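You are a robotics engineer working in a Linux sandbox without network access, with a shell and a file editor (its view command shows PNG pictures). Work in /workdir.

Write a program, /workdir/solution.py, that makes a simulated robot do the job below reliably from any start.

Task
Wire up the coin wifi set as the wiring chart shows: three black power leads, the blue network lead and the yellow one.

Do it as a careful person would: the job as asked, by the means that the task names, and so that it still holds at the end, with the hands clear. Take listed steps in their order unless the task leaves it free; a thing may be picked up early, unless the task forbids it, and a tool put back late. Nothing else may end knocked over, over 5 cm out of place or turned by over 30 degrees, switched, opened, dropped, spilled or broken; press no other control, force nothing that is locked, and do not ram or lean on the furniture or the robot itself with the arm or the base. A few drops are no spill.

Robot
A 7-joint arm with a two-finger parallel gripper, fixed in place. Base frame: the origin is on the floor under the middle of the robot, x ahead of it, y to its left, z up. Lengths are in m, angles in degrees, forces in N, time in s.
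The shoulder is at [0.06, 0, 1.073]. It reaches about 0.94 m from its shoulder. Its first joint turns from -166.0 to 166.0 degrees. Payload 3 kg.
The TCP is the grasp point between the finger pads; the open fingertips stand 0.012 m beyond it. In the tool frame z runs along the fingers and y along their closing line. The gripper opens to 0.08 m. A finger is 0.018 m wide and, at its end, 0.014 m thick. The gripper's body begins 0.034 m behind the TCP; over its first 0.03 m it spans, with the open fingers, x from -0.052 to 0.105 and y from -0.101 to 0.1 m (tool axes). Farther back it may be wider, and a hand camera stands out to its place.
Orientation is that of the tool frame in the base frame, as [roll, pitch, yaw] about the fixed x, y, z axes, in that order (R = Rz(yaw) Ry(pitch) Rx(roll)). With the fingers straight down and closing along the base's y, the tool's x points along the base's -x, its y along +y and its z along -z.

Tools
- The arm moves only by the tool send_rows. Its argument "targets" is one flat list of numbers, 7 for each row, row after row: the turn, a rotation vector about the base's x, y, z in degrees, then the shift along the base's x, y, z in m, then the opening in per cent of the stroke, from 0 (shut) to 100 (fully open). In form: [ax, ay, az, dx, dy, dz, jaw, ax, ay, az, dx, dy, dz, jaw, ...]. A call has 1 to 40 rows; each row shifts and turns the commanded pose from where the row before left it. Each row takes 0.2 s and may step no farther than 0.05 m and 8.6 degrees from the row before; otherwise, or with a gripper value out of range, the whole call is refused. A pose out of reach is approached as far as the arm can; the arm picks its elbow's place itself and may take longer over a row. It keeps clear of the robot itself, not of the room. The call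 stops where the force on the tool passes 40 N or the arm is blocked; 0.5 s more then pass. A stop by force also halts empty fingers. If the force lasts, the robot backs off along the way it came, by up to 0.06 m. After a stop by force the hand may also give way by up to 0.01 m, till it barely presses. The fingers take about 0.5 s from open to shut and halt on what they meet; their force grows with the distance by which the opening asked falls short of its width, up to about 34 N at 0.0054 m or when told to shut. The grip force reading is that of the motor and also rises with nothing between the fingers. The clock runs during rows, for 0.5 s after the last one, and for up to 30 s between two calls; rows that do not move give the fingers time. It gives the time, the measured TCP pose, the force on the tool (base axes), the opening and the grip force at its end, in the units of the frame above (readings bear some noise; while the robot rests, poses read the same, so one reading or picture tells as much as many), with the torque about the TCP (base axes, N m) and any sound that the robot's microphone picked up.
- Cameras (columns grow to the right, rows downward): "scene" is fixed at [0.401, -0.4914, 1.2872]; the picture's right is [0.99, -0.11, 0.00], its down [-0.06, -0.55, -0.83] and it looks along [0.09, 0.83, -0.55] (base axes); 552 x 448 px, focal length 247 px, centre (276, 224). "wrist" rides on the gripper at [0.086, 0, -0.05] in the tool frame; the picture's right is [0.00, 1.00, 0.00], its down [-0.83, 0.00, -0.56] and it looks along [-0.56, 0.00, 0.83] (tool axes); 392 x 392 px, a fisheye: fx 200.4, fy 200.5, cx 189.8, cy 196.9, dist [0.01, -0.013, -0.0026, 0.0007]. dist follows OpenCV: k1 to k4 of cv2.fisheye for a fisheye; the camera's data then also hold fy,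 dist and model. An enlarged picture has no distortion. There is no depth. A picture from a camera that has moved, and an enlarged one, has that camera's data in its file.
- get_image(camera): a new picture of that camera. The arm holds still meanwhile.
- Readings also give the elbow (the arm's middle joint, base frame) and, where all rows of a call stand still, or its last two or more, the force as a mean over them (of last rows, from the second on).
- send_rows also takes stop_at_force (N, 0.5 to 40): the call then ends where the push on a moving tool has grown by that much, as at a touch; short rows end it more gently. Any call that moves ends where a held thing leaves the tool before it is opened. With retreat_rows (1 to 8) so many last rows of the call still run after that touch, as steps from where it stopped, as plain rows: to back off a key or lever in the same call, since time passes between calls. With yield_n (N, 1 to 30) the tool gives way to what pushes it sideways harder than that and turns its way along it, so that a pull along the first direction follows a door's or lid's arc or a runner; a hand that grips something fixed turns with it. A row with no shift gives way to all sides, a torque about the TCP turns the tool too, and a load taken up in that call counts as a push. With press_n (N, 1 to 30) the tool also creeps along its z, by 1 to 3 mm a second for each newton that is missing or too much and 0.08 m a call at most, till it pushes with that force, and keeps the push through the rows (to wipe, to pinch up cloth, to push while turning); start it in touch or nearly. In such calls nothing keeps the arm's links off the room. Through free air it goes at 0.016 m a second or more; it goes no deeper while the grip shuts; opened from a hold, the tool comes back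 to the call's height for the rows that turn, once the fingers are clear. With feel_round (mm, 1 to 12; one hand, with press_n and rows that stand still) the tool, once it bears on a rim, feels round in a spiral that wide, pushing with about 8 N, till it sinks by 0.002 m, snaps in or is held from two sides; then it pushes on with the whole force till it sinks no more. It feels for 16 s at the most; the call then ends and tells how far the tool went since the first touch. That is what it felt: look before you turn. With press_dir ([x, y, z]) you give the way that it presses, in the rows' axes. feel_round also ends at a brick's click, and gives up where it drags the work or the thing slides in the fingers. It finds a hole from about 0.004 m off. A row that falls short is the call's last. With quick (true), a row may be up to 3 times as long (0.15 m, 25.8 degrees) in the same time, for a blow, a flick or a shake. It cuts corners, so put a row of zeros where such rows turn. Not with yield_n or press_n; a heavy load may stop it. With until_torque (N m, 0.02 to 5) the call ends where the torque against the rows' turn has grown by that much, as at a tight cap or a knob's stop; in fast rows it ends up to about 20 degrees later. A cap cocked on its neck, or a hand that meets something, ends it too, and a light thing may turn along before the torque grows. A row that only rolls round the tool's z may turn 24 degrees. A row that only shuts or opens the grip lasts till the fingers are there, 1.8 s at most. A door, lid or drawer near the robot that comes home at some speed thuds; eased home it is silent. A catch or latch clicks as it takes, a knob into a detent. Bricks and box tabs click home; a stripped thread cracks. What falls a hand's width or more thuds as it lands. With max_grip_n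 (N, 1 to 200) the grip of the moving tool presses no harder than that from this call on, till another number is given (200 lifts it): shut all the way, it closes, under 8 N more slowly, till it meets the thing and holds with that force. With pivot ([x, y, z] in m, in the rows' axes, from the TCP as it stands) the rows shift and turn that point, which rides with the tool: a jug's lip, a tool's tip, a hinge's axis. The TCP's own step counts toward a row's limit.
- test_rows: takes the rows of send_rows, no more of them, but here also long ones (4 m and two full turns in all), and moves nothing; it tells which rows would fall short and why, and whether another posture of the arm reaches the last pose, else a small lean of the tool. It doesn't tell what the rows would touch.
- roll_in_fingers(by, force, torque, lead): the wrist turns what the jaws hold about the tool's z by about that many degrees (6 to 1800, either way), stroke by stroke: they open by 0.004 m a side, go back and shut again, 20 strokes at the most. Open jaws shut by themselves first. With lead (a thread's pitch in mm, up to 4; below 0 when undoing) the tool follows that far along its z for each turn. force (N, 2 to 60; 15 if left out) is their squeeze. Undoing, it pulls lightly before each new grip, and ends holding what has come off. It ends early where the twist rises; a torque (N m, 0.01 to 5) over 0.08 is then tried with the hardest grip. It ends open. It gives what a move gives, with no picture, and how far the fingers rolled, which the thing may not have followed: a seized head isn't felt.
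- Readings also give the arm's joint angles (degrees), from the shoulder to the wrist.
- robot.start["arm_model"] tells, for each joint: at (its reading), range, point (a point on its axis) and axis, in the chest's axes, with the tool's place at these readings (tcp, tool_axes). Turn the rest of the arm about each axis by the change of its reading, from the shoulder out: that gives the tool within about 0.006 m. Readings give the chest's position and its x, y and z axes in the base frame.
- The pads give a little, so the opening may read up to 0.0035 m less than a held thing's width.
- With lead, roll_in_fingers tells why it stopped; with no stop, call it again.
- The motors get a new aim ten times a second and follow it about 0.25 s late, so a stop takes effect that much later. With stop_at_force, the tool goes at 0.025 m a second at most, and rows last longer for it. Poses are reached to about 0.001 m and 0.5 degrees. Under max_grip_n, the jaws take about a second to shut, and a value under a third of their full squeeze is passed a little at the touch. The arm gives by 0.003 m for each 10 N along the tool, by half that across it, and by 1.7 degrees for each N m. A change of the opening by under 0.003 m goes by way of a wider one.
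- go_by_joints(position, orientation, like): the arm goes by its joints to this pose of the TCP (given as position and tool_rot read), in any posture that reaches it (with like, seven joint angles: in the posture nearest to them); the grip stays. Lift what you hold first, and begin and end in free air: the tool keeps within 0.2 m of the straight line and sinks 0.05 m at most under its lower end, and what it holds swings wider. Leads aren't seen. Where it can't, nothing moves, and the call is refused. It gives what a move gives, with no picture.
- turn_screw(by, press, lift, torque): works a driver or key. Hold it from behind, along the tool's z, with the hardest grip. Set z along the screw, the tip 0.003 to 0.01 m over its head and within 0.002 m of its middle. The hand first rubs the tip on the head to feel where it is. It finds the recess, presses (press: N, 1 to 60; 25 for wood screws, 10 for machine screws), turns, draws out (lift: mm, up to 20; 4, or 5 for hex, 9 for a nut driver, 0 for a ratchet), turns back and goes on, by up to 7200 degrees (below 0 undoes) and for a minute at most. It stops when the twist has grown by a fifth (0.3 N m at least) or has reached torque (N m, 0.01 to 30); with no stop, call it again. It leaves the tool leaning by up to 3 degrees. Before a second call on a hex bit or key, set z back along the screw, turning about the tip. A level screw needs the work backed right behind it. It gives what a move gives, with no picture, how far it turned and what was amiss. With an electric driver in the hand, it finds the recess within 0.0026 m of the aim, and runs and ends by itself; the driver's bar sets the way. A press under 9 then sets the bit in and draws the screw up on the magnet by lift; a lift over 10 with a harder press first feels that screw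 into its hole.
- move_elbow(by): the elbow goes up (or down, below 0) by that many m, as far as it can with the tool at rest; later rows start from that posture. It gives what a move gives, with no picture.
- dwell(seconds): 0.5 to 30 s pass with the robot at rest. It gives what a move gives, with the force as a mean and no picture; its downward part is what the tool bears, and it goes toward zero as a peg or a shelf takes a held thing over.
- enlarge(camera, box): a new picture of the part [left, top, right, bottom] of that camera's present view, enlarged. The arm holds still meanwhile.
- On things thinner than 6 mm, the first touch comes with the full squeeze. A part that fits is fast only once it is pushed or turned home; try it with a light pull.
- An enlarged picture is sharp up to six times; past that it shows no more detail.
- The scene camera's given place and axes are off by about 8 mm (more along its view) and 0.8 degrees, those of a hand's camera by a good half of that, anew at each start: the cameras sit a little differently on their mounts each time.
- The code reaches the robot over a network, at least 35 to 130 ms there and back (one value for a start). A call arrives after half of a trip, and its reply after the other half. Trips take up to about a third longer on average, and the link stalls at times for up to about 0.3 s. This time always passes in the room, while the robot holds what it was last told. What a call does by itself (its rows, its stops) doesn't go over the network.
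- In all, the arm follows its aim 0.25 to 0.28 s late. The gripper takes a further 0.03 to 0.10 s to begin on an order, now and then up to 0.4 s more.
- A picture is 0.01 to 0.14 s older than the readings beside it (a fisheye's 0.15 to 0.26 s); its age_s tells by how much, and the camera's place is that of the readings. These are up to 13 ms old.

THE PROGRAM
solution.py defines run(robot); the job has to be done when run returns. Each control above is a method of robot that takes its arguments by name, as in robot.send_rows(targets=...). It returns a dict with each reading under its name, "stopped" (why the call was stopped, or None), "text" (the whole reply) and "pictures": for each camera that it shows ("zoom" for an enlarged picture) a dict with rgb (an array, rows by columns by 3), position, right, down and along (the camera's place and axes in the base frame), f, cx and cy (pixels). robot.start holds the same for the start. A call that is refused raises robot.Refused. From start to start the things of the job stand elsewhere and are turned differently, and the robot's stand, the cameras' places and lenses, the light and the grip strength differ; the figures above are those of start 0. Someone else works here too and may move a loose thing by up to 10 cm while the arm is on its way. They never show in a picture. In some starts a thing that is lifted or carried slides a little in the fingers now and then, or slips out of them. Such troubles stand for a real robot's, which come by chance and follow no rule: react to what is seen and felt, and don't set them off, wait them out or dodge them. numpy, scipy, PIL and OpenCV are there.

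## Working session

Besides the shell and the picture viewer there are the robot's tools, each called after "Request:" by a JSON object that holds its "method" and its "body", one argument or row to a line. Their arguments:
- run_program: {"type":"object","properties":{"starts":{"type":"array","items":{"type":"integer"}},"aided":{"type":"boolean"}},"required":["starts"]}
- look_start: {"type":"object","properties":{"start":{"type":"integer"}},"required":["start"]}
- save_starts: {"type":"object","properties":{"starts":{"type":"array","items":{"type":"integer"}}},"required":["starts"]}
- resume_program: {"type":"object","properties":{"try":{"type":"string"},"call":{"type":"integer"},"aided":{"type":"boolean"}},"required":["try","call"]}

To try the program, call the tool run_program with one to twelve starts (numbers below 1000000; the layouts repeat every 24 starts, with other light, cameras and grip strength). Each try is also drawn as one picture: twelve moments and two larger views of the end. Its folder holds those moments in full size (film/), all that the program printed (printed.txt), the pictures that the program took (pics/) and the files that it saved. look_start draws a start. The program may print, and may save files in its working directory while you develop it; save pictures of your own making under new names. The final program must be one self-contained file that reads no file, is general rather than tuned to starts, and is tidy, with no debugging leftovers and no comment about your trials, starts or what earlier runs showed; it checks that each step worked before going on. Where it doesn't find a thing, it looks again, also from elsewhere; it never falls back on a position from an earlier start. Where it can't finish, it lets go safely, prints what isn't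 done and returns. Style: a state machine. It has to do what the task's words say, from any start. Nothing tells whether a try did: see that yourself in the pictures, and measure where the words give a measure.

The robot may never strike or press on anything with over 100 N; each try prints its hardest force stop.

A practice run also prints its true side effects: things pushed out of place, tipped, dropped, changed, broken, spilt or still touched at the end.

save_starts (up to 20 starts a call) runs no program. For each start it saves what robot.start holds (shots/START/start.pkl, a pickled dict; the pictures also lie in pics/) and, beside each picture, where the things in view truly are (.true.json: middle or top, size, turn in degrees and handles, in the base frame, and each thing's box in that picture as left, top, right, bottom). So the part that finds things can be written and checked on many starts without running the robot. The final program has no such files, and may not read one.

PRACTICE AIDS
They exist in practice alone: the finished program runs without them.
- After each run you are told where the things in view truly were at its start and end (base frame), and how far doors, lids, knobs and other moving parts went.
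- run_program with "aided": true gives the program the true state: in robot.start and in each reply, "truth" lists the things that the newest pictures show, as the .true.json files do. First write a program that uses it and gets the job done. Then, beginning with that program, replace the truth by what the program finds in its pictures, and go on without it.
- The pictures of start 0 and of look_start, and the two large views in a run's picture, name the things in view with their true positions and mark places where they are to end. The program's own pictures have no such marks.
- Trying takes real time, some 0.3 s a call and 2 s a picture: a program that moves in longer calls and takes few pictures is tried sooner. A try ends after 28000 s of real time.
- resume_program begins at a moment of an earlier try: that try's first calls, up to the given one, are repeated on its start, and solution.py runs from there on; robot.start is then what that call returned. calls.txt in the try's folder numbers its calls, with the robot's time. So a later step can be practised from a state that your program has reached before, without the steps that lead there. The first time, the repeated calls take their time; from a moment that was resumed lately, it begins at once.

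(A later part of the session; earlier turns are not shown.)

Request:
{"method": "run_program", "body": {
  "starts": [25,28,30,32,38,40,44,47],
  "aided": true
}}

```text
start 25: the program ran to its end; ended at 707 s after 599 calls; force stops 0; side effects: none; picture: runs/028_start25/film.png
truly, at the start (base frame, m): power lead middle [0.255, 0.695, 0.743]; power plug middle [0.364, 0.576, 0.746], turned -130.0 degrees; power plug middle [0.39, 0.606, 0.746], turned -130.0 degrees; power lead middle [0.581, 0.304, 0.742]; power plug middle [0.443, 0.389, 0.746], turned 51.0 degrees; power plug middle [0.468, 0.42, 0.746], turned 51.0 degrees; power lead middle [0.149, 0.658, 0.742]; power plug middle [0.257, 0.538, 0.746], turned -131.0 degrees; power plug middle [0.283, 0.569, 0.746], turned -131.0 degrees; blue network lead middle [0.33, 0.607, 0.742]; blue network plug middle [0.44, 0.493, 0.746], turned -129.0 degrees; blue network plug middle [0.465, 0.524, 0.746], turned -129.0 degrees; yellow network lead middle [0.611, 0.403, 0.743]; yellow network plug middle [0.505, 0.444, 0.746], turned 59.0 degrees; yellow network plug middle [0.526, 0.478, 0.746], turned 59.0 degrees
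truly, at the end (base frame, m): power lead middle [0.243, 0.68, 0.746]; power plug middle [0.359, 0.571, 0.747], turned -116.0 degrees; power plug middle [0.39, 0.606, 0.746], turned -130.0 degrees; power lead middle [0.582, 0.305, 0.742]; power plug middle [0.457, 0.403, 0.746], turned 42.0 degrees; power plug middle [0.468, 0.42, 0.746], turned 51.0 degrees; power lead middle [0.149, 0.658, 0.742]; power plug middle [0.258, 0.539, 0.746], turned -130.0 degrees; power plug middle [0.283, 0.569, 0.746], turned -131.0 degrees; blue network lead middle [0.245, 0.562, 0.753]; blue network plug middle [0.362, 0.386, 0.75], turned 149.0 degrees; blue network plug middle [0.299, 0.758, 0.766], turned -43.0 degrees; yellow network lead middle [0.51, 0.359, 0.756]; yellow network plug middle [0.617, 0.441, 0.766], turned -45.0 degrees; yellow network plug middle [0.41, 0.374, 0.747], turned 110.0 degrees
Not done: the black lead from hub 24 V to aerial 24 V.
Not done: the black lead from hub 9 V to modem 9 V.
Not done: the black lead from hub 5 V to timer 5 V.
Not done: the blue lead from modem LAN to timer NET IN.
Not done: the yellow lead from timer NET OUT to aerial LAN.
plugged 2 tries [20, 20, 20, 1, 20]

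start 28: the program ran to its end; ended at 465 s after 420 calls; force stops 0; side effects: none; picture: runs/028_start28/film.png
truly, at the start (base frame, m): power lead middle [0.282, 0.608, 0.742]; power plug middle [0.398, 0.492, 0.746], turned -114.0 degrees; power plug middle [0.415, 0.529, 0.746], turned -114.0 degrees; power lead middle [0.526, 0.224, 0.742]; power plug middle [0.39, 0.312, 0.746], turned 50.0 degrees; power plug middle [0.416, 0.343, 0.746], turned 50.0 degrees; power lead middle [0.222, 0.477, 0.742]; power plug middle [0.307, 0.349, 0.746], turned -155.0 degrees; power plug middle [0.343, 0.366, 0.746], turned -155.0 degrees; blue network lead middle [0.156, 0.645, 0.742]; blue network plug middle [0.259, 0.524, 0.746], turned -132.0 degrees; blue network plug middle [0.286, 0.554, 0.746], turned -132.0 degrees; yellow network lead middle [0.576, 0.347, 0.743]; yellow network plug middle [0.471, 0.391, 0.746], turned 57.0 degrees; yellow network plug middle [0.493, 0.424, 0.746], turned 57.0 degrees
truly, at the end (base frame, m): power lead middle [0.282, 0.608, 0.742]; power plug middle [0.398, 0.492, 0.746], turned -114.0 degrees; power plug middle [0.415, 0.529, 0.746], turned -114.0 degrees; power lead middle [0.526, 0.224, 0.742]; power plug middle [0.39, 0.312, 0.746], turned 50.0 degrees; power plug middle [0.416, 0.343, 0.746], turned 50.0 degrees; power lead middle [0.222, 0.477, 0.742]; power plug middle [0.307, 0.349, 0.746], turned -155.0 degrees; power plug middle [0.344, 0.367, 0.746], turned -154.0 degrees; blue network lead middle [0.234, 0.484, 0.748]; blue network plug middle [0.363, 0.301, 0.746], turned -160.0 degrees; blue network plug middle [0.299, 0.688, 0.766], turned -45.0 degrees; yellow network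 lead middle [0.479, 0.357, 0.754]; yellow network plug middle [0.617, 0.37, 0.766], turned -45.0 degrees; yellow network plug middle [0.392, 0.449, 0.75], turned -80.0 degrees
Not done: the black lead from hub 24 V to aerial 24 V.
Not done: the black lead from hub 9 V to modem 9 V.
Not done: the black lead from hub 5 V to timer 5 V.
Not done: the blue lead from modem LAN to timer NET IN.
Not done: the yellow lead from timer NET OUT to aerial LAN.
plugged 2 tries [20, 20, 20, 1, 20]

start 30: the program ran to its end; ended at 708 s after 600 calls; force stops 0; side effects: none; picture: runs/028_start30/film.png
truly, at the start (base frame, m): power lead middle [0.329, 0.663, 0.742]; power plug middle [0.409, 0.533, 0.746], turned -157.0 degrees; power plug middle [0.446, 0.548, 0.746], turned -157.0 degrees; power lead middle [0.653, 0.274, 0.742]; power plug middle [0.526, 0.373, 0.746], turned 45.0 degrees; power plug middle [0.554, 0.401, 0.746], turned 45.0 degrees; power lead middle [0.218, 0.54, 0.742]; power plug middle [0.309, 0.414, 0.746], turned -149.0 degrees; power plug middle [0.344, 0.435, 0.746], turned -149.0 degrees; blue network lead middle [0.205, 0.664, 0.742]; blue network plug middle [0.288, 0.528, 0.746], turned -141.0 degrees; blue network plug middle [0.319, 0.553, 0.746], turned -141.0 degrees; yellow network lead middle [0.602, 0.407, 0.743]; yellow network plug middle [0.508, 0.472, 0.746], turned 45.0 degrees; yellow network plug middle [0.536, 0.5, 0.746], turned 45.0 degrees
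truly, at the end (base frame, m): power lead middle [0.329, 0.663, 0.742]; power plug middle [0.409, 0.533, 0.746], turned -157.0 degrees; power plug middle [0.446, 0.548, 0.746], turned -157.0 degrees; power lead middle [0.653, 0.274, 0.742]; power plug middle [0.526, 0.373, 0.746], turned 46.0 degrees; power plug middle [0.554, 0.401, 0.746], turned 45.0 degrees; power lead middle [0.217, 0.54, 0.742]; power plug middle [0.309, 0.415, 0.746], turned -149.0 degrees; power plug middle [0.349, 0.441, 0.746], turned -143.0 degrees; blue network lead middle [0.294, 0.522, 0.749]; blue network plug middle [0.433, 0.331, 0.749], turned 168.0 degrees; blue network plug middle [0.299, 0.759, 0.766], turned -45.0 degrees; yellow network lead middle [0.564, 0.295, 0.751]; yellow network plug middle [0.617, 0.441, 0.766], turned -45.0 degrees; yellow network plug middle [0.62, 0.168, 0.747], turned 173.0 degrees
Not done: the black lead from hub 24 V to aerial 24 V.
Not done: the black lead from hub 9 V to modem 9 V.
Not done: the black lead from hub 5 V to timer 5 V.
Not done: the blue lead from modem LAN to timer NET IN.
Not done: the yellow lead from timer NET OUT to aerial LAN.
plugged 2 tries [20, 20, 20, 1, 20]

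start 32: the program ran to its end; ended at 712 s after 530 calls; force stops 0; side effects: none; picture: runs/028_start32/film.png
truly, at the start (base frame, m): power lead middle [0.56, 0.326, 0.742]; power plug middle [0.523, 0.169, 0.746], turned 174.0 degrees; power plug middle [0.563, 0.165, 0.746], turned 174.0 degrees; power lead middle [0.53, -0.206, 0.742]; power plug middle [0.436, -0.074, 0.746], turned 30.0 degrees; power plug middle [0.459, -0.062, 0.746], turned 29.0 degrees; power lead middle [0.488, 0.179, 0.745]; power plug middle [0.407, 0.042, 0.746], turned 158.0 degrees; power plug middle [0.445, 0.027, 0.746], turned 158.0 degrees; blue network lead middle [0.399, 0.317, 0.742]; blue network plug middle [0.418, 0.16, 0.746], turned -166.0 degrees; blue network plug middle [0.457, 0.169, 0.746], turned -166.0 degrees; yellow network lead middle [0.539, -0.079, 0.743]; yellow network plug middle [0.513, 0.031, 0.746], turned 4.0 degrees; yellow network plug middle [0.553, 0.035, 0.746], turned 3.0 degrees
truly, at the end (base frame, m): power lead middle [0.558, 0.327, 0.742]; power plug middle [0.517, 0.17, 0.746], turned 176.0 degrees; power plug middle [0.563, 0.165, 0.746], turned 174.0 degrees; power lead middle [0.529, -0.206, 0.742]; power plug middle [0.437, -0.074, 0.746], turned 29.0 degrees; power plug middle [0.46, -0.062, 0.746], turned 29.0 degrees; power lead middle [0.533, 0.209, 0.755]; power plug middle [0.46, 0.076, 0.746], turned -29.0 degrees; power plug middle [0.489, 0.054, 0.746], turned -30.0 degrees; blue network lead middle [0.431, 0.206, 0.759]; blue network plug middle [0.467, 0.128, 0.75], turned -64.0 degrees; blue network plug middle [0.597, 0.324, 0.766], turned -88.0 degrees; yellow network lead middle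 [0.497, -0.231, 0.772]; yellow network plug middle [0.597, -0.125, 0.767], turned -89.0 degrees; yellow network plug middle [0.444, -0.352, 0.749], turned 85.0 degrees
Not done: the black lead from hub 24 V to aerial 24 V.
Not done: the black lead from hub 9 V to modem 9 V.
Not done: the black lead from hub 5 V to timer 5 V.
Not done: the blue lead from modem LAN to timer NET IN.
Not done: the yellow lead from timer NET OUT to aerial LAN.
plugged 2 tries [20, 20, 20, 1, 20]

start 38: the program ran to its end; ended at 522 s after 431 calls; force stops 0; side effects: none; picture: runs/028_start38/film.png
truly, at the start (base frame, m): power lead middle [0.348, 0.641, 0.743]; power plug middle [0.445, 0.512, 0.746], turned -137.0 degrees; power plug middle [0.476, 0.54, 0.746], turned -135.0 degrees; power lead middle [0.451, 0.277, 0.742]; power plug middle [0.336, 0.391, 0.746], turned 38.0 degrees; power plug middle [0.368, 0.415, 0.746], turned 38.0 degrees; power lead middle [0.116, 0.638, 0.742]; power plug middle [0.204, 0.502, 0.746], turned -140.0 degrees; power plug middle [0.235, 0.528, 0.746], turned -140.0 degrees; blue network lead middle [0.296, 0.653, 0.744]; blue network plug middle [0.318, 0.499, 0.746], turned -163.0 degrees; blue network plug middle [0.362, 0.505, 0.746], turned -159.0 degrees; yellow network lead middle [0.625, 0.395, 0.743]; yellow network plug middle [0.523, 0.445, 0.746], turned 53.0 degrees; yellow network plug middle [0.547, 0.477, 0.746], turned 53.0 degrees
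truly, at the end (base frame, m): power lead middle [0.308, 0.6, 0.745]; power plug middle [0.454, 0.533, 0.746], turned 61.0 degrees; power plug middle [0.464, 0.571, 0.746], turned 78.0 degrees; power lead middle [0.451, 0.277, 0.742]; power plug middle [0.336, 0.391, 0.746], turned 38.0 degrees; power plug middle [0.368, 0.415, 0.746], turned 38.0 degrees; power lead middle [0.113, 0.635, 0.742]; power plug middle [0.204, 0.502, 0.746], turned -140.0 degrees; power plug middle [0.234, 0.528, 0.746], turned -131.0 degrees; blue network lead middle [0.269, 0.589, 0.751]; blue network plug middle [0.299, 0.759, 0.766], turned -44.0 degrees; blue network plug middle [0.295, 0.432, 0.75], turned 107.0 degrees; yellow network lead middle [0.484, 0.387, 0.754]; yellow network plug middle [0.617, 0.441, 0.766], turned -46.0 degrees; yellow network plug middle [0.363, 0.448, 0.75], turned 98.0 degrees
Not done: the black lead from hub 24 V to aerial 24 V.
Not done: the black lead from hub 9 V to modem 9 V.
Not done: the black lead from hub 5 V to timer 5 V.
Not done: the blue lead from modem LAN to timer NET IN.
Not done: the yellow lead from timer NET OUT to aerial LAN.
plugged 2 tries [20, 20, 20, 1, 20]

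start 40: the program ran to its end; ended at 664 s after 494 calls; force stops 0; side effects: none; picture: runs/028_start40/film.png
truly, at the start (base frame, m): power lead middle [0.136, 0.722, 0.742]; power plug middle [0.196, 0.572, 0.746], turned -151.0 degrees; power plug middle [0.231, 0.592, 0.746], turned -151.0 degrees; power lead middle [0.458, 0.218, 0.742]; power plug middle [0.352, 0.34, 0.746], turned 34.0 degrees; power plug middle [0.385, 0.362, 0.746], turned 34.0 degrees; power lead middle [0.174, 0.547, 0.745]; power plug middle [0.308, 0.46, 0.746], turned -114.0 degrees; power plug middle [0.324, 0.497, 0.746], turned -114.0 degrees; blue network lead middle [0.08, 0.563, 0.742]; blue network plug middle [0.207, 0.468, 0.746], turned -119.0 degrees; blue network plug middle [0.227, 0.503, 0.746], turned -119.0 degrees; yellow network lead middle [0.481, 0.318, 0.743]; yellow network plug middle [0.417, 0.412, 0.746], turned 24.0 degrees; yellow network plug middle [0.453, 0.429, 0.746], turned 24.0 degrees
truly, at the end (base frame, m): power lead middle [0.136, 0.722, 0.742]; power plug middle [0.196, 0.572, 0.746], turned -151.0 degrees; power plug middle [0.231, 0.592, 0.746], turned -151.0 degrees; power lead middle [0.457, 0.218, 0.742]; power plug middle [0.352, 0.34, 0.746], turned 34.0 degrees; power plug middle [0.385, 0.362, 0.746], turned 34.0 degrees; power lead middle [0.181, 0.572, 0.744]; power plug middle [0.301, 0.474, 0.746], turned -118.0 degrees; power plug middle [0.324, 0.496, 0.746], turned -117.0 degrees; blue network lead middle [0.174, 0.541, 0.749]; blue network plug middle [0.287, 0.443, 0.75], turned -68.0 degrees; blue network plug middle [0.193, 0.724, 0.766], turned -45.0 degrees; yellow network lead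 middle [0.354, 0.356, 0.75]; yellow network plug middle [0.205, 0.431, 0.747], turned 86.0 degrees; yellow network plug middle [0.511, 0.405, 0.766], turned -45.0 degrees
Not done: the black lead from hub 24 V to aerial 24 V.
Not done: the black lead from hub 9 V to modem 9 V.
Not done: the black lead from hub 5 V to timer 5 V.
Not done: the blue lead from modem LAN to timer NET IN.
Not done: the yellow lead from timer NET OUT to aerial LAN.
plugged 2 tries [20, 20, 20, 1, 20]

start 44: the program ran to its end; ended at 668 s after 547 calls; force stops 0; side effects: none; picture: runs/028_start44/film.png
truly, at the start (base frame, m): power lead middle [0.179, 0.665, 0.742]; power plug middle [0.271, 0.539, 0.746], turned -149.0 degrees; power plug middle [0.306, 0.56, 0.746], turned -149.0 degrees; power lead middle [0.408, 0.215, 0.742]; power plug middle [0.331, 0.357, 0.746], turned 21.0 degrees; power plug middle [0.368, 0.372, 0.746], turned 21.0 degrees; power lead middle [0.123, 0.508, 0.742]; power plug middle [0.214, 0.393, 0.746], turned -160.0 degrees; power plug middle [0.252, 0.407, 0.746], turned -160.0 degrees; blue network lead middle [0.114, 0.646, 0.742]; blue network plug middle [0.173, 0.51, 0.746], turned -168.0 degrees; blue network plug middle [0.213, 0.518, 0.746], turned -168.0 degrees; yellow network lead middle [0.444, 0.417, 0.743]; yellow network plug middle [0.336, 0.453, 0.746], turned 61.0 degrees; yellow network plug middle [0.355, 0.488, 0.746], turned 61.0 degrees
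truly, at the end (base frame, m): power lead middle [0.182, 0.667, 0.742]; power plug middle [0.271, 0.539, 0.746], turned -149.0 degrees; power plug middle [0.306, 0.561, 0.746], turned -153.0 degrees; power lead middle [0.408, 0.215, 0.742]; power plug middle [0.341, 0.36, 0.746], turned 16.0 degrees; power plug middle [0.37, 0.372, 0.746], turned 21.0 degrees; power lead middle [0.122, 0.507, 0.742]; power plug middle [0.214, 0.393, 0.746], turned -160.0 degrees; power plug middle [0.248, 0.403, 0.746], turned -159.0 degrees; blue network lead middle [0.227, 0.579, 0.751]; blue network plug middle [0.193, 0.723, 0.766], turned -45.0 degrees; blue network plug middle [0.251, 0.428, 0.749], turned -148.0 degrees; yellow network lead middle [0.427, 0.314, 0.757]; yellow network plug middle [0.511, 0.405, 0.766], turned -45.0 degrees; yellow network plug middle [0.328, 0.324, 0.749], turned 52.0 degrees
Not done: the black lead from hub 24 V to aerial 24 V.
Not done: the black lead from hub 9 V to modem 9 V.
Not done: the black lead from hub 5 V to timer 5 V.
Not done: the blue lead from modem LAN to timer NET IN.
Not done: the yellow lead from timer NET OUT to aerial LAN.
plugged 2 tries [20, 20, 20, 1, 20]

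start 47: the program ran to its end; ended at 853 s after 630 calls; force stops 0; side effects: none; picture: runs/028_start47/film.png
truly, at the start (base frame, m): power lead middle [0.358, 0.589, 0.742]; power plug middle [0.492, 0.495, 0.746], turned -100.0 degrees; power plug middle [0.499, 0.534, 0.746], turned -100.0 degrees; power lead middle [0.48, 0.216, 0.741]; power plug middle [0.435, 0.371, 0.746], turned 9.0 degrees; power plug middle [0.474, 0.377, 0.746], turned 9.0 degrees; power lead middle [0.178, 0.503, 0.742]; power plug middle [0.297, 0.394, 0.746], turned -125.0 degrees; power plug middle [0.32, 0.427, 0.746], turned -125.0 degrees; blue network lead middle [0.146, 0.64, 0.742]; blue network plug middle [0.275, 0.548, 0.746], turned -118.0 degrees; blue network plug middle [0.294, 0.584, 0.746], turned -118.0 degrees; yellow network lead middle [0.525, 0.452, 0.743]; yellow network plug middle [0.412, 0.45, 0.746], turned 81.0 degrees; yellow network plug middle [0.418, 0.489, 0.746], turned 81.0 degrees
truly, at the end (base frame, m): power lead middle [0.358, 0.59, 0.742]; power plug middle [0.493, 0.496, 0.746], turned -101.0 degrees; power plug middle [0.499, 0.534, 0.746], turned -101.0 degrees; power lead middle [0.48, 0.216, 0.741]; power plug middle [0.434, 0.371, 0.746], turned 9.0 degrees; power plug middle [0.474, 0.377, 0.746], turned 9.0 degrees; power lead middle [0.177, 0.503, 0.742]; power plug middle [0.296, 0.394, 0.746], turned -126.0 degrees; power plug middle [0.32, 0.428, 0.746], turned -125.0 degrees; blue network lead middle [0.302, 0.52, 0.767]; blue network plug middle [0.345, 0.374, 0.749], turned 85.0 degrees; blue network plug middle [0.334, 0.723, 0.766], turned -45.0 degrees; yellow network lead middle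 [0.492, 0.379, 0.76]; yellow network plug middle [0.651, 0.405, 0.767], turned -47.0 degrees; yellow network plug middle [0.388, 0.489, 0.749], turned 151.0 degrees
Not done: the black lead from hub 24 V to aerial 24 V.
Not done: the black lead from hub 9 V to modem 9 V.
Not done: the black lead from hub 5 V to timer 5 V.
Not done: the blue lead from modem LAN to timer NET IN.
Not done: the yellow lead from timer NET OUT to aerial LAN.
plugged 2 tries [20, 20, 20, 1, 20]
```

```bash
cd /workdir; ls; ls runs | tail -5; wc -l src/*.py; grep -E 'SURVEYED|TEST|FETCHED|TAUT|TOP|TRUTH' runs/028*/log.txt | cut -c1-260 | head -220
```

```text
__pycache__
dev
old
pics
runs
shots
solution.py
src
start0
v
028_start32
028_start38
028_start40
028_start44
028_start47
  120 src/a_base.py
   61 src/b_coarse.py
  123 src/c_arm.py
  111 src/d_sockets.py
  192 src/e_sheet.py
  149 src/f_cables.py
  247 src/g_plan.py
  590 src/h_job.py
 1593 total
runs/028_start25/log.txt:SURVEYED d
runs/028_start25/log.txt:TEST {'stopped': None, 'text': 'would fall short: row 3, 4, 5, 6, 7, 8, 9, 10, 11, 12, 13, 14, 15, 16, 17, 18, 19, 20 (row 3: the arm is stretched; short by 0.001 m and 8.0 degrees; another posture of the arm reaches the last pose)', '
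runs/028_start25/log.txt:FETCHED yellow 0.0142
runs/028_start25/log.txt:TOP True [-146.7  -23.3  123.7] [159.9 -60.3  -0. ] [41.6, 19.7, 0.8, 132.7, -152.5, 34.7, -14.4]
runs/028_start25/log.txt:TRUTH down pic 57 [-235.7    6.8   20.9] tilt 47 ext 47
runs/028_start25/log.txt:TRUTH left pic 59 [-214.5    8.2    9.9] tilt 87 ext 22
runs/028_start25/log.txt:FETCHED yellow 0.0167
runs/028_start25/log.txt:TOP True [-140.3   -7.7  125.3] [151.  -60.2  -0.1] [42.4, 20.5, 3.7, 131.9, -135.0, 38.6, -23.3]
runs/028_start25/log.txt:TRUTH down pic 76 [-240.    49.2   25.9] tilt 50 ext 46
runs/028_start25/log.txt:TRUTH left pic 78 [-225.8   42.1    8.9] tilt 90 ext 18
runs/028_start25/log.txt:FETCHED yellow 0.0114
runs/028_start25/log.txt:TOP True [-149.1  -27.5  125. ] [163.  -60.2   0. ] [-0.2, 24.7, 39.8, 134.8, -155.6, 39.5, -28.8]
runs/028_start25/log.txt:TRUTH down pic 95 [-237.9   -3.8   26.9] tilt 48 ext 47
runs/028_start25/log.txt:TRUTH left pic 97 [-199.7   -3.8    7.9] tilt 87 ext 18
runs/028_start25/log.txt:FETCHED yellow 0.0115
runs/028_start25/log.txt:TOP True [-145.7  -17.8  125.3] [157.8 -59.9  -0.4] [14.7, 21.9, 27.9, 133.9, -146.9, 39.9, -26.1]
runs/028_start25/log.txt:TRUTH down pic 114 [-237.9   17.4   24.9] tilt 45 ext 49
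runs/028_start25/log.txt:TRUTH left pic 116 [-203.9   13.1    8.9] tilt 84 ext 20
runs/028_start25/log.txt:FETCHED yellow 0.0113
runs/028_start25/log.txt:TOP True [-139.9   -7.   125.5] [150.3 -60.    0.1] [49.3, 20.6, -3.0, 131.5, -133.4, 37.3, -22.4]
runs/028_start25/log.txt:TRUTH down pic 133 [-240.    47.8   23.9] tilt 42 ext 49
runs/028_start25/log.txt:TRUTH left pic 135 [-210.3   42.1    6.9] tilt 90 ext 15
runs/028_start25/log.txt:FETCHED blue 0.0145
runs/028_start25/log.txt:TOP True [-135.9  255.9  187. ] [-123.2  -60.3   -0. ] [94.6, 22.1, -34.2, 125.4, 116.8, 46.2, 44.6]
runs/028_start25/log.txt:TRUTH down pic 165 [-237.1  101.5   21.9] tilt 47 ext 47
runs/028_start25/log.txt:TRUTH left pic 167 [-219.4  103.6    9.9] tilt 90 ext 19
runs/028_start25/log.txt:FETCHED blue 0.0168
runs/028_start25/log.txt:TOP True [-134.6  255.3  186.8] [-122.8  -60.1    0.2] [93.5, 22.1, -33.3, 125.1, 115.9, 46.1, 44.4]
runs/028_start25/log.txt:TRUTH down pic 184 [-247.7   82.4   21.9] tilt 48 ext 47
runs/028_start25/log.txt:TRUTH left pic 186 [-227.9  100.8    6.9] tilt 90 ext 15
runs/028_start25/log.txt:FETCHED blue 0.0115
runs/028_start25/log.txt:TOP True [-131.3  253.6  186.7] [-121.6  -60.2   -0. ] [86.6, 21.3, -26.7, 124.2, 113.3, 45.4, 44.2]
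runs/028_start25/log.txt:TRUTH down pic 203 [-247.    60.5   23.9] tilt 48 ext 47
runs/028_start25/log.txt:TRUTH left pic 205 [-242.1   61.2    9.9] tilt 93 ext 22
runs/028_start25/log.txt:FETCHED blue 0.0168
runs/028_start25/log.txt:TOP True [-130.2  251.   187.2] [-118.8  -60.1   -0.4] [79.9, 20.9, -20.8, 123.5, 108.6, 46.1, 44.7]
runs/028_start25/log.txt:TRUTH down pic 222 [-208.1  100.8   25.9] tilt 48 ext 47
runs/028_start25/log.txt:TRUTH left pic 224 [-199.6  100.8    8.9] tilt 102 ext 22
runs/028_start25/log.txt:FETCHED blue 0.0143
runs/028_start25/log.txt:TOP True [-130.1  252.2  186.7] [-120.9  -59.9   -0.6] [83.6, 21.1, -24.0, 123.8, 111.3, 45.2, 45.0]
runs/028_start25/log.txt:TRUTH down pic 241 [-235.    71.1   25.9] tilt 60 ext 38
runs/028_start25/log.txt:TRUTH left pic 243 [-231.5   81.7    9.9] tilt 101 ext 24
runs/028_start28/log.txt:SURVEYED a
runs/028_start28/log.txt:TEST {'stopped': None, 'text': 'would fall short: row 7, 8, 9, 10, 11, 12 (row 7: the arm is stretched; short by 0.001 m and 8.0 degrees; another posture of the arm reaches the last pose)', 'would fall short': 'row 7, 8, 9, 10, 11, 12 
runs/028_start28/log.txt:FETCHED yellow 0.0143
runs/028_start28/log.txt:TOP True [-128.8   40.2  252. ] [111.3 -55.   -0.3] [52.2, 4.5, 2.4, 132.7, -71.7, 57.8, -51.6]
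runs/028_start28/log.txt:TRUTH down pic 57 [-139.6  171.6   18.2] tilt 51 ext 45
runs/028_start28/log.txt:TRUTH left pic 59 [-139.6  165.9   11.2] tilt 77 ext 29
runs/028_start28/log.txt:FETCHED yellow 0.0177
runs/028_start28/log.txt:TOP True [-129.3   41.8  250.8] [109.3 -55.1   0. ] [51.5, 5.4, 4.0, 131.7, -70.2, 59.9, -51.2]
runs/028_start28/log.txt:TRUTH down pic 76 [-140.9  208.3   27.2] tilt 34 ext 52
runs/028_start28/log.txt:TRUTH left pic 78 [-121.9  173.7    7.2] tilt 89 ext 16
runs/028_start28/log.txt:FETCHED yellow 0.0116
runs/028_start28/log.txt:TOP True [-129.1   40.2  250.2] [108.9 -55.1   0. ] [49.9, 5.6, 5.4, 131.5, -70.1, 60.2, -51.1]
runs/028_start28/log.txt:TRUTH down pic 95 [-139.5  206.9   25.2] tilt 46 ext 48
runs/028_start28/log.txt:TRUTH left pic 97 [-118.4  161.6    9.2] tilt 80 ext 24
runs/028_start28/log.txt:FETCHED yellow 0.0115
runs/028_start28/log.txt:TOP True [-131.6   42.1  250. ] [107.7 -55.2   0.1] [50.7, 5.7, 5.2, 131.2, -69.1, 61.4, -50.7]
runs/028_start28/log.txt:TRUTH down pic 114 [-129.6  192.8   23.2] tilt 30 ext 53
runs/028_start28/log.txt:TRUTH left pic 116 [-119.   180.7   10.2] tilt 78 ext 28
runs/028_start28/log.txt:FETCHED yellow 0.0115
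runs/028_start28/log.txt:TOP True [-130.5   41.4  249.3] [108.6 -54.8   0.2] [50.2, 5.5, 5.3, 131.6, -69.6, 60.3, -51.2]
runs/028_start28/log.txt:TRUTH down pic 133 [-140.9  218.2   26.2] tilt 35 ext 51
runs/028_start28/log.txt:TRUTH left pic 135 [-114.1  154.6    9.2] tilt 90 ext 19
runs/028_start28/log.txt:FETCHED blue 0.0143
runs/028_start28/log.txt:TOP True [-133.8  252.7  374. ] [-122.3  -55.2    0.1] [108.8, -16.2, -46.2, 136.4, 65.8, 25.3, 82.3]
runs/028_start28/log.txt:TRUTH down pic 165 [-242.9   72.6   16.2] tilt 91 ext 16
runs/028_start28/log.txt:TRUTH left pic 167 [-239.3   70.5    5.2] tilt 88 ext 14
runs/028_start30/log.txt:SURVEYED a
runs/028_start30/log.txt:TEST {'stopped': None, 'text': 'would fall short: row 3, 4, 5, 6, 7, 8, 9, 10, 11, 12, 13, 14, 15, 16, 17, 18, 19, 20 (row 3: the arm is stretched; short by 0.001 m and 8.0 degrees; another posture of the arm reaches the last pose)', '
runs/028_start30/log.txt:FETCHED yellow 0.0141
runs/028_start30/log.txt:TOP True [-130.8 -151.7  250.5] [-121.3  -55.1    0.2] [29.6, 19.3, -15.6, 112.8, 67.5, 69.9, 52.7]
runs/028_start30/log.txt:TRUTH down pic 57 [-197.  -309.9   22.7] tilt 47 ext 46
runs/028_start30/log.txt:TRUTH left pic 59 [-183.5 -297.8    9.7] tilt 78 ext 25
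runs/028_start30/log.txt:FETCHED yellow 0.0145
runs/028_start30/log.txt:TOP True [-128.8 -144.6  250.6] [-128.   -54.8    0.1] [31.6, 16.6, -15.4, 117.1, 71.7, 63.1, 54.6]
runs/028_start30/log.txt:TRUTH down pic 76 [-218.9 -279.4   25.7] tilt 35 ext 51
runs/028_start30/log.txt:TRUTH left pic 78 [-192.  -268.1    9.7] tilt 90 ext 19
runs/028_start30/log.txt:FETCHED yellow 0.0176
runs/028_start30/log.txt:TOP True [-131.  -130.9  250.4] [-138.8  -54.8    0.2] [34.0, 11.9, -13.5, 123.9, 80.0, 51.4, 56.2]
runs/028_start30/log.txt:TRUTH down pic 95 [-238.6 -231.3   25.7] tilt 47 ext 46
runs/028_start30/log.txt:TRUTH left pic 97 [-218.8 -224.3    9.7] tilt 90 ext 19
runs/028_start30/log.txt:FETCHED yellow 0.0113
runs/028_start30/log.txt:TOP True [-130.9 -144.2  248.9] [-128.1  -55.1    0.1] [25.3, 16.0, -8.6, 117.8, 70.7, 61.5, 54.7]
runs/028_start30/log.txt:TRUTH down pic 114 [-218.2 -280.1   25.7] tilt 47 ext 47
runs/028_start30/log.txt:TRUTH left pic 116 [-199.8 -271.7    7.7] tilt 90 ext 16
runs/028_start30/log.txt:FETCHED yellow 0.0116
runs/028_start30/log.txt:TOP True [-131.4 -131.5  250.6] [-138.8  -54.9    0. ] [23.9, 11.6, -2.9, 123.9, 78.4, 49.9, 56.8]
runs/028_start30/log.txt:TRUTH down pic 133 [-236.5 -229.2   24.7] tilt 47 ext 48
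runs/028_start30/log.txt:TRUTH left pic 135 [-203.3 -255.4    6.7] tilt 90 ext 15
runs/028_start30/log.txt:FETCHED blue 0.0141
runs/028_start30/log.txt:TOP True [-130.7  245.4  374.4] [-115.4  -54.9    0.1] [81.4, 1.2, -21.7, 121.7, 73.0, 41.2, 78.1]
runs/028_start30/log.txt:TRUTH down pic 165 [-235.6  -17.8   20.7] tilt 51 ext 44
runs/028_start30/log.txt:TRUTH left pic 167 [-225.   -10.     8.7] tilt 90 ext 19
runs/028_start30/log.txt:FETCHED blue 0.0178
runs/028_start30/log.txt:TOP True [-130.1  243.6  373.8] [-114.   -55.1   -0.2] [81.2, 1.7, -22.4, 121.2, 72.7, 43.4, 77.5]
runs/028_start30/log.txt:TRUTH down pic 184 [-238.4  -51.7   23.7] tilt 47 ext 43
runs/028_start30/log.txt:TRUTH left pic 186 [-233.5  -45.4   10.7] tilt 77 ext 28
runs/028_start30/log.txt:FETCHED blue 0.0146
runs/028_start30/log.txt:TOP True [-132.5  254.5  375. ] [-121.4  -54.7   -0.1] [100.7, 0.3, -37.7, 123.2, 75.3, 33.5, 81.3]
runs/028_start30/log.txt:TRUTH down pic 203 [-246.8   64.3   23.7] tilt 28 ext 52
runs/028_start30/log.txt:TRUTH left pic 205 [-236.2   59.3   11.7] tilt 79 ext 29
runs/028_start30/log.txt:FETCHED blue 0.0181
runs/028_start30/log.txt:TOP True [-129.8  244.5  373.9] [-114.9  -55.    -0.1] [90.8, 1.6, -31.6, 121.4, 73.2, 42.3, 77.8]
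runs/028_start30/log.txt:TRUTH down pic 222 [-239.8  -19.2   28.7] tilt 38 ext 50
runs/028_start30/log.txt:TRUTH left pic 224 [-211.5    9.1    9.7] tilt 90 ext 19
runs/028_start30/log.txt:FETCHED blue 0.0172
runs/028_start30/log.txt:TOP True [-130.1  244.2  374.5] [-114.5  -55.    -0.2] [90.0, 1.6, -31.0, 121.3, 73.0, 42.9, 77.8]
runs/028_start30/log.txt:TRUTH down pic 241 [-239.8  -30.5   25.7] tilt 47 ext 48
runs/028_start30/log.txt:TRUTH left pic 243 [-220.    -7.9    8.7] tilt 90 ext 19
runs/028_start32/log.txt:SURVEYED c
runs/028_start32/log.txt:TEST {'stopped': None, 'text': 'every row is in reach', 'every row is in reach': '', 'truth': [{'name': 'power lead', 'centre': [0.56, 0.326, 0.742], 'corners': [[0.588, 0.449, 0.742], [0.558, 0.45, 0.742], [0.526, 0.19, 0.746], [0.566
runs/028_start32/log.txt:FETCHED yellow 0.0145
runs/028_start32/log.txt:TAUT [-130.   -55.6  342.2] [340.7 358.6] [ 0.3 -0.  -1.8]
runs/028_start32/log.txt:TOP True [-128.4  -54.7  358.7] [173.8 -50.2   0.4] [0.1, -34.6, -17.0, 168.6, 5.4, -4.8, -198.1]
runs/028_start32/log.txt:TRUTH down pic 57 [-200.5  -47.4  138.7] tilt 45 ext 47
runs/028_start32/log.txt:TRUTH left pic 59 [-263.5  -45.4    6.7] tilt 90 ext 15
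runs/028_start32/log.txt:FETCHED yellow 0.0113
runs/028_start32/log.txt:TAUT [-130.   -84.   341.3] [340.6 352.1] [ 0.2  0.1 -1.6]
runs/028_start32/log.txt:TOP True [-129.5  -85.2  352.1] [-146.2  -49.9   -0.5] [23.0, -42.4, -51.2, 154.6, 22.1, 29.6, 101.9]
runs/028_start32/log.txt:TRUTH down pic 76 [-237.4 -189.4   24.7] tilt 47 ext 47
runs/028_start32/log.txt:TRUTH left pic 78 [-234.4 -190.4    8.7] tilt 90 ext 18
runs/028_start32/log.txt:FETCHED yellow 0.011
runs/028_start32/log.txt:TAUT [-130.   -88.4  340.9] [344.5 352.1] [ 0.4  0.1 -1.6]
runs/028_start32/log.txt:TOP True [-130.3  -88.5  352.1] [-138.8  -49.7   -0.1] [12.4, -32.3, -42.7, 149.3, 38.0, 42.9, 84.1]
runs/028_start32/log.txt:TRUTH down pic 95 [-235.4 -228.4   26.7] tilt 47 ext 47
runs/028_start32/log.txt:TRUTH left pic 97 [-235.4 -225.4    8.7] tilt 90 ext 18
runs/028_start32/log.txt:FETCHED yellow 0.0113
runs/028_start32/log.txt:TAUT [-130.   -92.3  340.5] [340.3 348.9] [ 0.2  0.2 -1.4]
runs/028_start32/log.txt:TOP True [-129.7  -91.   348.9] [-130.8  -50.    -0.3] [89.1, 27.8, -132.9, 140.7, 69.9, 84.3, 57.0]
runs/028_start32/log.txt:TRUTH down pic 114 [-226.4 -267.4   25.7] tilt 48 ext 47
runs/028_start32/log.txt:TRUTH left pic 116 [-224.4 -258.4    8.7] tilt 90 ext 18
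runs/028_start32/log.txt:FETCHED yellow 0.0116
runs/028_start32/log.txt:TAUT [-130.   -98.5  339.8] [338.8 348.2] [ 0.2  0.1 -1.5]
runs/028_start32/log.txt:TOP True [-130.   -97.   348.2] [-116.   -49.8   -0.1] [96.5, 15.0, -138.9, 133.3, 56.1, 85.6, 51.9]
runs/028_start32/log.txt:TRUTH down pic 133 [-157.4 -287.4   27.7] tilt 47 ext 47
runs/028_start32/log.txt:TRUTH left pic 135 [-166.4 -286.4    8.7] tilt 90 ext 18
runs/028_start32/log.txt:FETCHED blue 0.0143
runs/028_start32/log.txt:TAUT [-130.  345.  521.] [522.  539.7] [ 0.1 -0.  -1.8]
runs/028_start32/log.txt:TOP True [-128.2  346.2  539.7] [224.  -50.1  -0.1] [52.0, -33.7, -17.3, 139.6, -2.9, 23.2, -188.7]
runs/028_start32/log.txt:TRUTH down pic 165 [-188.6  260.6  231.7] tilt 45 ext 46
runs/028_start32/log.txt:TRUTH left pic 167 [-177.6  305.6    6.7] tilt 90 ext 15
runs/028_start32/log.txt:FETCHED blue 0.0115
runs/028_start32/log.txt:TAUT [-130.   335.5  520.1] [520.3 533.8] [ 0.2  0.1 -2.2]
runs/028_start32/log.txt:TOP True [-129.5  336.3  533.8] [237.8 -49.9   0.1] [-96.3, 47.5, 134.6, 137.6, -27.8, 31.5, -185.8]
runs/028_start32/log.txt:TRUTH down pic 184 [-187.6  200.6  269.7] tilt 44 ext 48
runs/028_start32/log.txt:TRUTH left pic 186 [-142.6  194.6   10.7] tilt 85 ext 23
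runs/028_start38/log.txt:SURVEYED d
runs/028_start38/log.txt:TEST {'stopped': None, 'text': 'would fall short: row 3, 4, 5, 6, 7, 8, 9, 10, 11, 12, 13, 14, 15, 16, 17, 18, 19, 20 (row 3: the arm is stretched; short by 0.001 m and 8.0 degrees; another posture of the arm reaches the last pose)', '
runs/028_start38/log.txt:FETCHED yellow 0.0141
runs/028_start38/log.txt:TOP True [-130.9   23.3  125.1] [129.2 -60.   -0.2] [70.3, 25.3, -16.4, 126.3, -96.4, 44.1, -32.5]
runs/028_start38/log.txt:TRUTH down pic 57 [-241.6  173.7   19.1] tilt 50 ext 45
runs/028_start38/log.txt:TRUTH left pic 59 [-187.2  127.7   10.1] tilt 90 ext 19
runs/028_start38/log.txt:FETCHED blue 0.0142
runs/028_start38/log.txt:TOP True [-155.1  271.3  188.1] [227.3 -59.9   0.3] [-12.6, 73.9, 72.7, 121.3, -140.0, 13.7, -119.0]
runs/028_start38/log.txt:TRUTH down pic 100 [-236.7  180.    25.1] tilt 52 ext 43
runs/028_start38/log.txt:TRUTH left pic 102 [-252.2  174.4   12.1] tilt 102 ext 29
runs/028_start38/log.txt:FETCHED blue 0.0178
runs/028_start38/log.txt:TOP True [-161.   277.6  187.9] [223.6 -59.9   0.1] [-12.7, 73.0, 74.0, 123.5, -145.2, 18.3, -110.5]
runs/028_start38/log.txt:TRUTH down pic 119 [-238.1  198.4   29.1] tilt 58 ext 42
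runs/028_start38/log.txt:TRUTH left pic 121 [-240.9  199.8    8.1] tilt 90 ext 16
runs/028_start38/log.txt:FETCHED blue 0.0165
runs/028_start38/log.txt:TOP True [-152.4  269.3  187.9] [228.2 -59.9  -0.1] [-12.9, 75.2, 72.5, 120.8, -136.6, 12.9, -123.8]
runs/028_start38/log.txt:TRUTH down pic 138 [-246.6  161.7   25.1] tilt 48 ext 43
runs/028_start38/log.txt:TRUTH left pic 140 [-242.4  156.    13.1] tilt 106 ext 32
runs/028_start38/log.txt:FETCHED blue 0.0112
runs/028_start38/log.txt:TOP True [-162.5  277.5  187.1] [224.  -60.2   0.1] [-14.2, 77.4, 74.9, 124.5, -143.3, 20.4, -116.5]
runs/028_start38/log.txt:TRUTH down pic 157 [-240.9  198.4   27.1] tilt 61 ext 40
runs/028_start38/log.txt:TRUTH left pic 159 [-232.4  201.3   10.1] tilt 90 ext 19
runs/028_start38/log.txt:FETCHED blue 0.0172
runs/028_start38/log.txt:TOP True [-152.   268.6  186. ] [228.  -59.8   0.2] [-13.1, 75.7, 72.5, 121.0, -136.8, 13.4, -124.3]
runs/028_start38/log.txt:TRUTH down pic 176 [-254.4  158.1   32.1] tilt 44 ext 49
runs/028_start38/log.txt:TRUTH left pic 178 [-245.2  163.1   10.1] tilt 90 ext 19
runs/028_start40/log.txt:SURVEYED d
runs/028_start40/log.txt:TEST {'stopped': None, 'text': 'every row is in reach', 'every row is in reach': '', 'truth': [{'name': 'power lead', 'centre': [0.136, 0.722, 0.742], 'corners': [[0.089, 0.838, 0.742], [0.063, 0.823, 0.742], [0.186, 0.591, 0.746], [0.
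runs/028_start40/log.txt:FETCHED yellow 0.0142
runs/028_start40/log.txt:TOP True [-130.5   26.1  124.6] [127.1 -59.9   0.1] [74.0, 16.0, -8.3, 140.4, -90.2, 54.2, -27.9]
runs/028_start40/log.txt:TRUTH down pic 57 [-236.6  182.5   20.1] tilt 47 ext 47
runs/028_start40/log.txt:TRUTH left pic 59 [-227.4  176.1    6.1] tilt 85 ext 16
runs/028_start40/log.txt:FETCHED yellow 0.0142
runs/028_start40/log.txt:TOP True [-130.6   27.4  124.5] [125.7 -59.9  -0.2] [89.2, 17.5, -23.3, 140.0, -86.3, 50.8, -28.0]
runs/028_start40/log.txt:TRUTH down pic 76 [-240.2  205.8   24.1] tilt 43 ext 49
runs/028_start40/log.txt:TRUTH left pic 78 [-211.9  177.5    6.1] tilt 83 ext 19
runs/028_start40/log.txt:FETCHED blue 0.0142
runs/028_start40/log.txt:TOP True [-130.1  251.4  186.4] [239.  -59.9   0. ] [-13.3, 72.0, 71.7, 128.4, -137.6, 8.2, -125.4]
runs/028_start40/log.txt:TRUTH down pic 121 [-238.1   62.3   22.1] tilt 47 ext 46
runs/028_start40/log.txt:TRUTH left pic 123 [-222.5   92.     9.1] tilt 90 ext 19
runs/028_start40/log.txt:FETCHED blue 0.0179
runs/028_start40/log.txt:TOP True [-130.4  251.5  188.4] [239.8 -60.    0.4] [-14.5, 74.8, 72.2, 129.5, -133.1, 9.6, -133.0]
runs/028_start40/log.txt:TRUTH down pic 140 [-238.8   50.2   26.1] tilt 47 ext 48
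runs/028_start40/log.txt:TRUTH left pic 142 [-221.8   88.4    7.1] tilt 90 ext 16
runs/028_start40/log.txt:FETCHED blue 0.0113
runs/028_start40/log.txt:TOP True [-130.8  251.6  186.5] [239.4 -60.6   0.4] [7.5, 41.9, 52.1, 144.1, -38.1, -32.6, -204.3]
runs/028_start40/log.txt:TRUTH down pic 159 [-158.8  193.8  143.1] tilt 35 ext 50
runs/028_start40/log.txt:TRUTH left pic 161 [-150.4  171.1    8.1] tilt 89 ext 18
runs/028_start40/log.txt:FETCHED blue 0.0114
runs/028_start40/log.txt:TOP True [-129.5  250.8  187.1] [239.2 -59.8   0.2] [-13.4, 72.1, 71.8, 128.5, -136.7, 8.2, -126.7]
runs/028_start40/log.txt:TRUTH down pic 178 [-235.2   65.1   27.1] tilt 45 ext 48
runs/028_start40/log.txt:TRUTH left pic 180 [-233.8   72.2    8.1] tilt 90 ext 18
runs/028_start40/log.txt:FETCHED blue 0.0113
runs/028_start40/log.txt:TOP True [-130.2  249.   187.3] [241.8 -59.8   0.2] [6.0, 42.1, 51.5, 142.2, -46.7, -29.5, -198.3]
runs/028_start40/log.txt:TRUTH down pic 197 [-172.3  152.   122.1] tilt 36 ext 50
runs/028_start40/log.txt:TRUTH left pic 199 [-144.   125.2    9.1] tilt 83 ext 23
runs/028_start44/log.txt:SURVEYED d
runs/028_start44/log.txt:TEST {'stopped': None, 'text': 'every row is in reach', 'every row is in reach': '', 'truth': [{'name': 'power lead', 'centre': [0.179, 0.665, 0.742], 'corners': [[0.295, 0.578, 0.746], [0.098, 0.759, 0.742], [0.078, 0.737, 0.742], [0.
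runs/028_start44/log.txt:FETCHED yellow 0.0145
runs/028_start44/log.txt:TOP True [-143.4  -20.   126. ] [157.8 -60.2   0. ] [51.0, 8.6, 0.4, 150.8, -142.2, 42.8, -14.5]
runs/028_start44/log.txt:TRUTH down pic 57 [-240.    15.9   19.9] tilt 49 ext 46
runs/028_start44/log.txt:TRUTH left pic 59 [-218.8   18.7    9.9] tilt 88 ext 21
runs/028_start44/log.txt:FETCHED yellow 0.0166
runs/028_start44/log.txt:TOP True [-139.9   -7.7  126.4] [150.4 -59.8   0.1] [58.0, 9.6, -2.9, 149.2, -128.5, 44.5, -18.8]
runs/028_start44/log.txt:TRUTH down pic 76 [-239.3   47.7   25.9] tilt 46 ext 47
runs/028_start44/log.txt:TRUTH left pic 78 [-202.5   43.4    9.9] tilt 84 ext 23
runs/028_start44/log.txt:FETCHED yellow 0.0118
runs/028_start44/log.txt:TOP True [-143.8  -15.6  124.2] [155.1 -60.1   0. ] [52.0, 9.1, 0.9, 150.5, -137.4, 43.9, -15.9]
runs/028_start44/log.txt:TRUTH down pic 95 [-240.    28.6   25.9] tilt 40 ext 51
runs/028_start44/log.txt:TRUTH left pic 97 [-215.9   30.     8.9] tilt 84 ext 20
runs/028_start44/log.txt:FETCHED yellow 0.0117
runs/028_start44/log.txt:TOP True [-137.4   -1.1  125.3] [146.3 -60.3  -0.1] [141.5, 77.9, -75.8, 156.2, -25.2, -26.9, -67.0]
runs/028_start44/log.txt:TRUTH down pic 114 [-238.5   66.8   27.9] tilt 42 ext 50
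```

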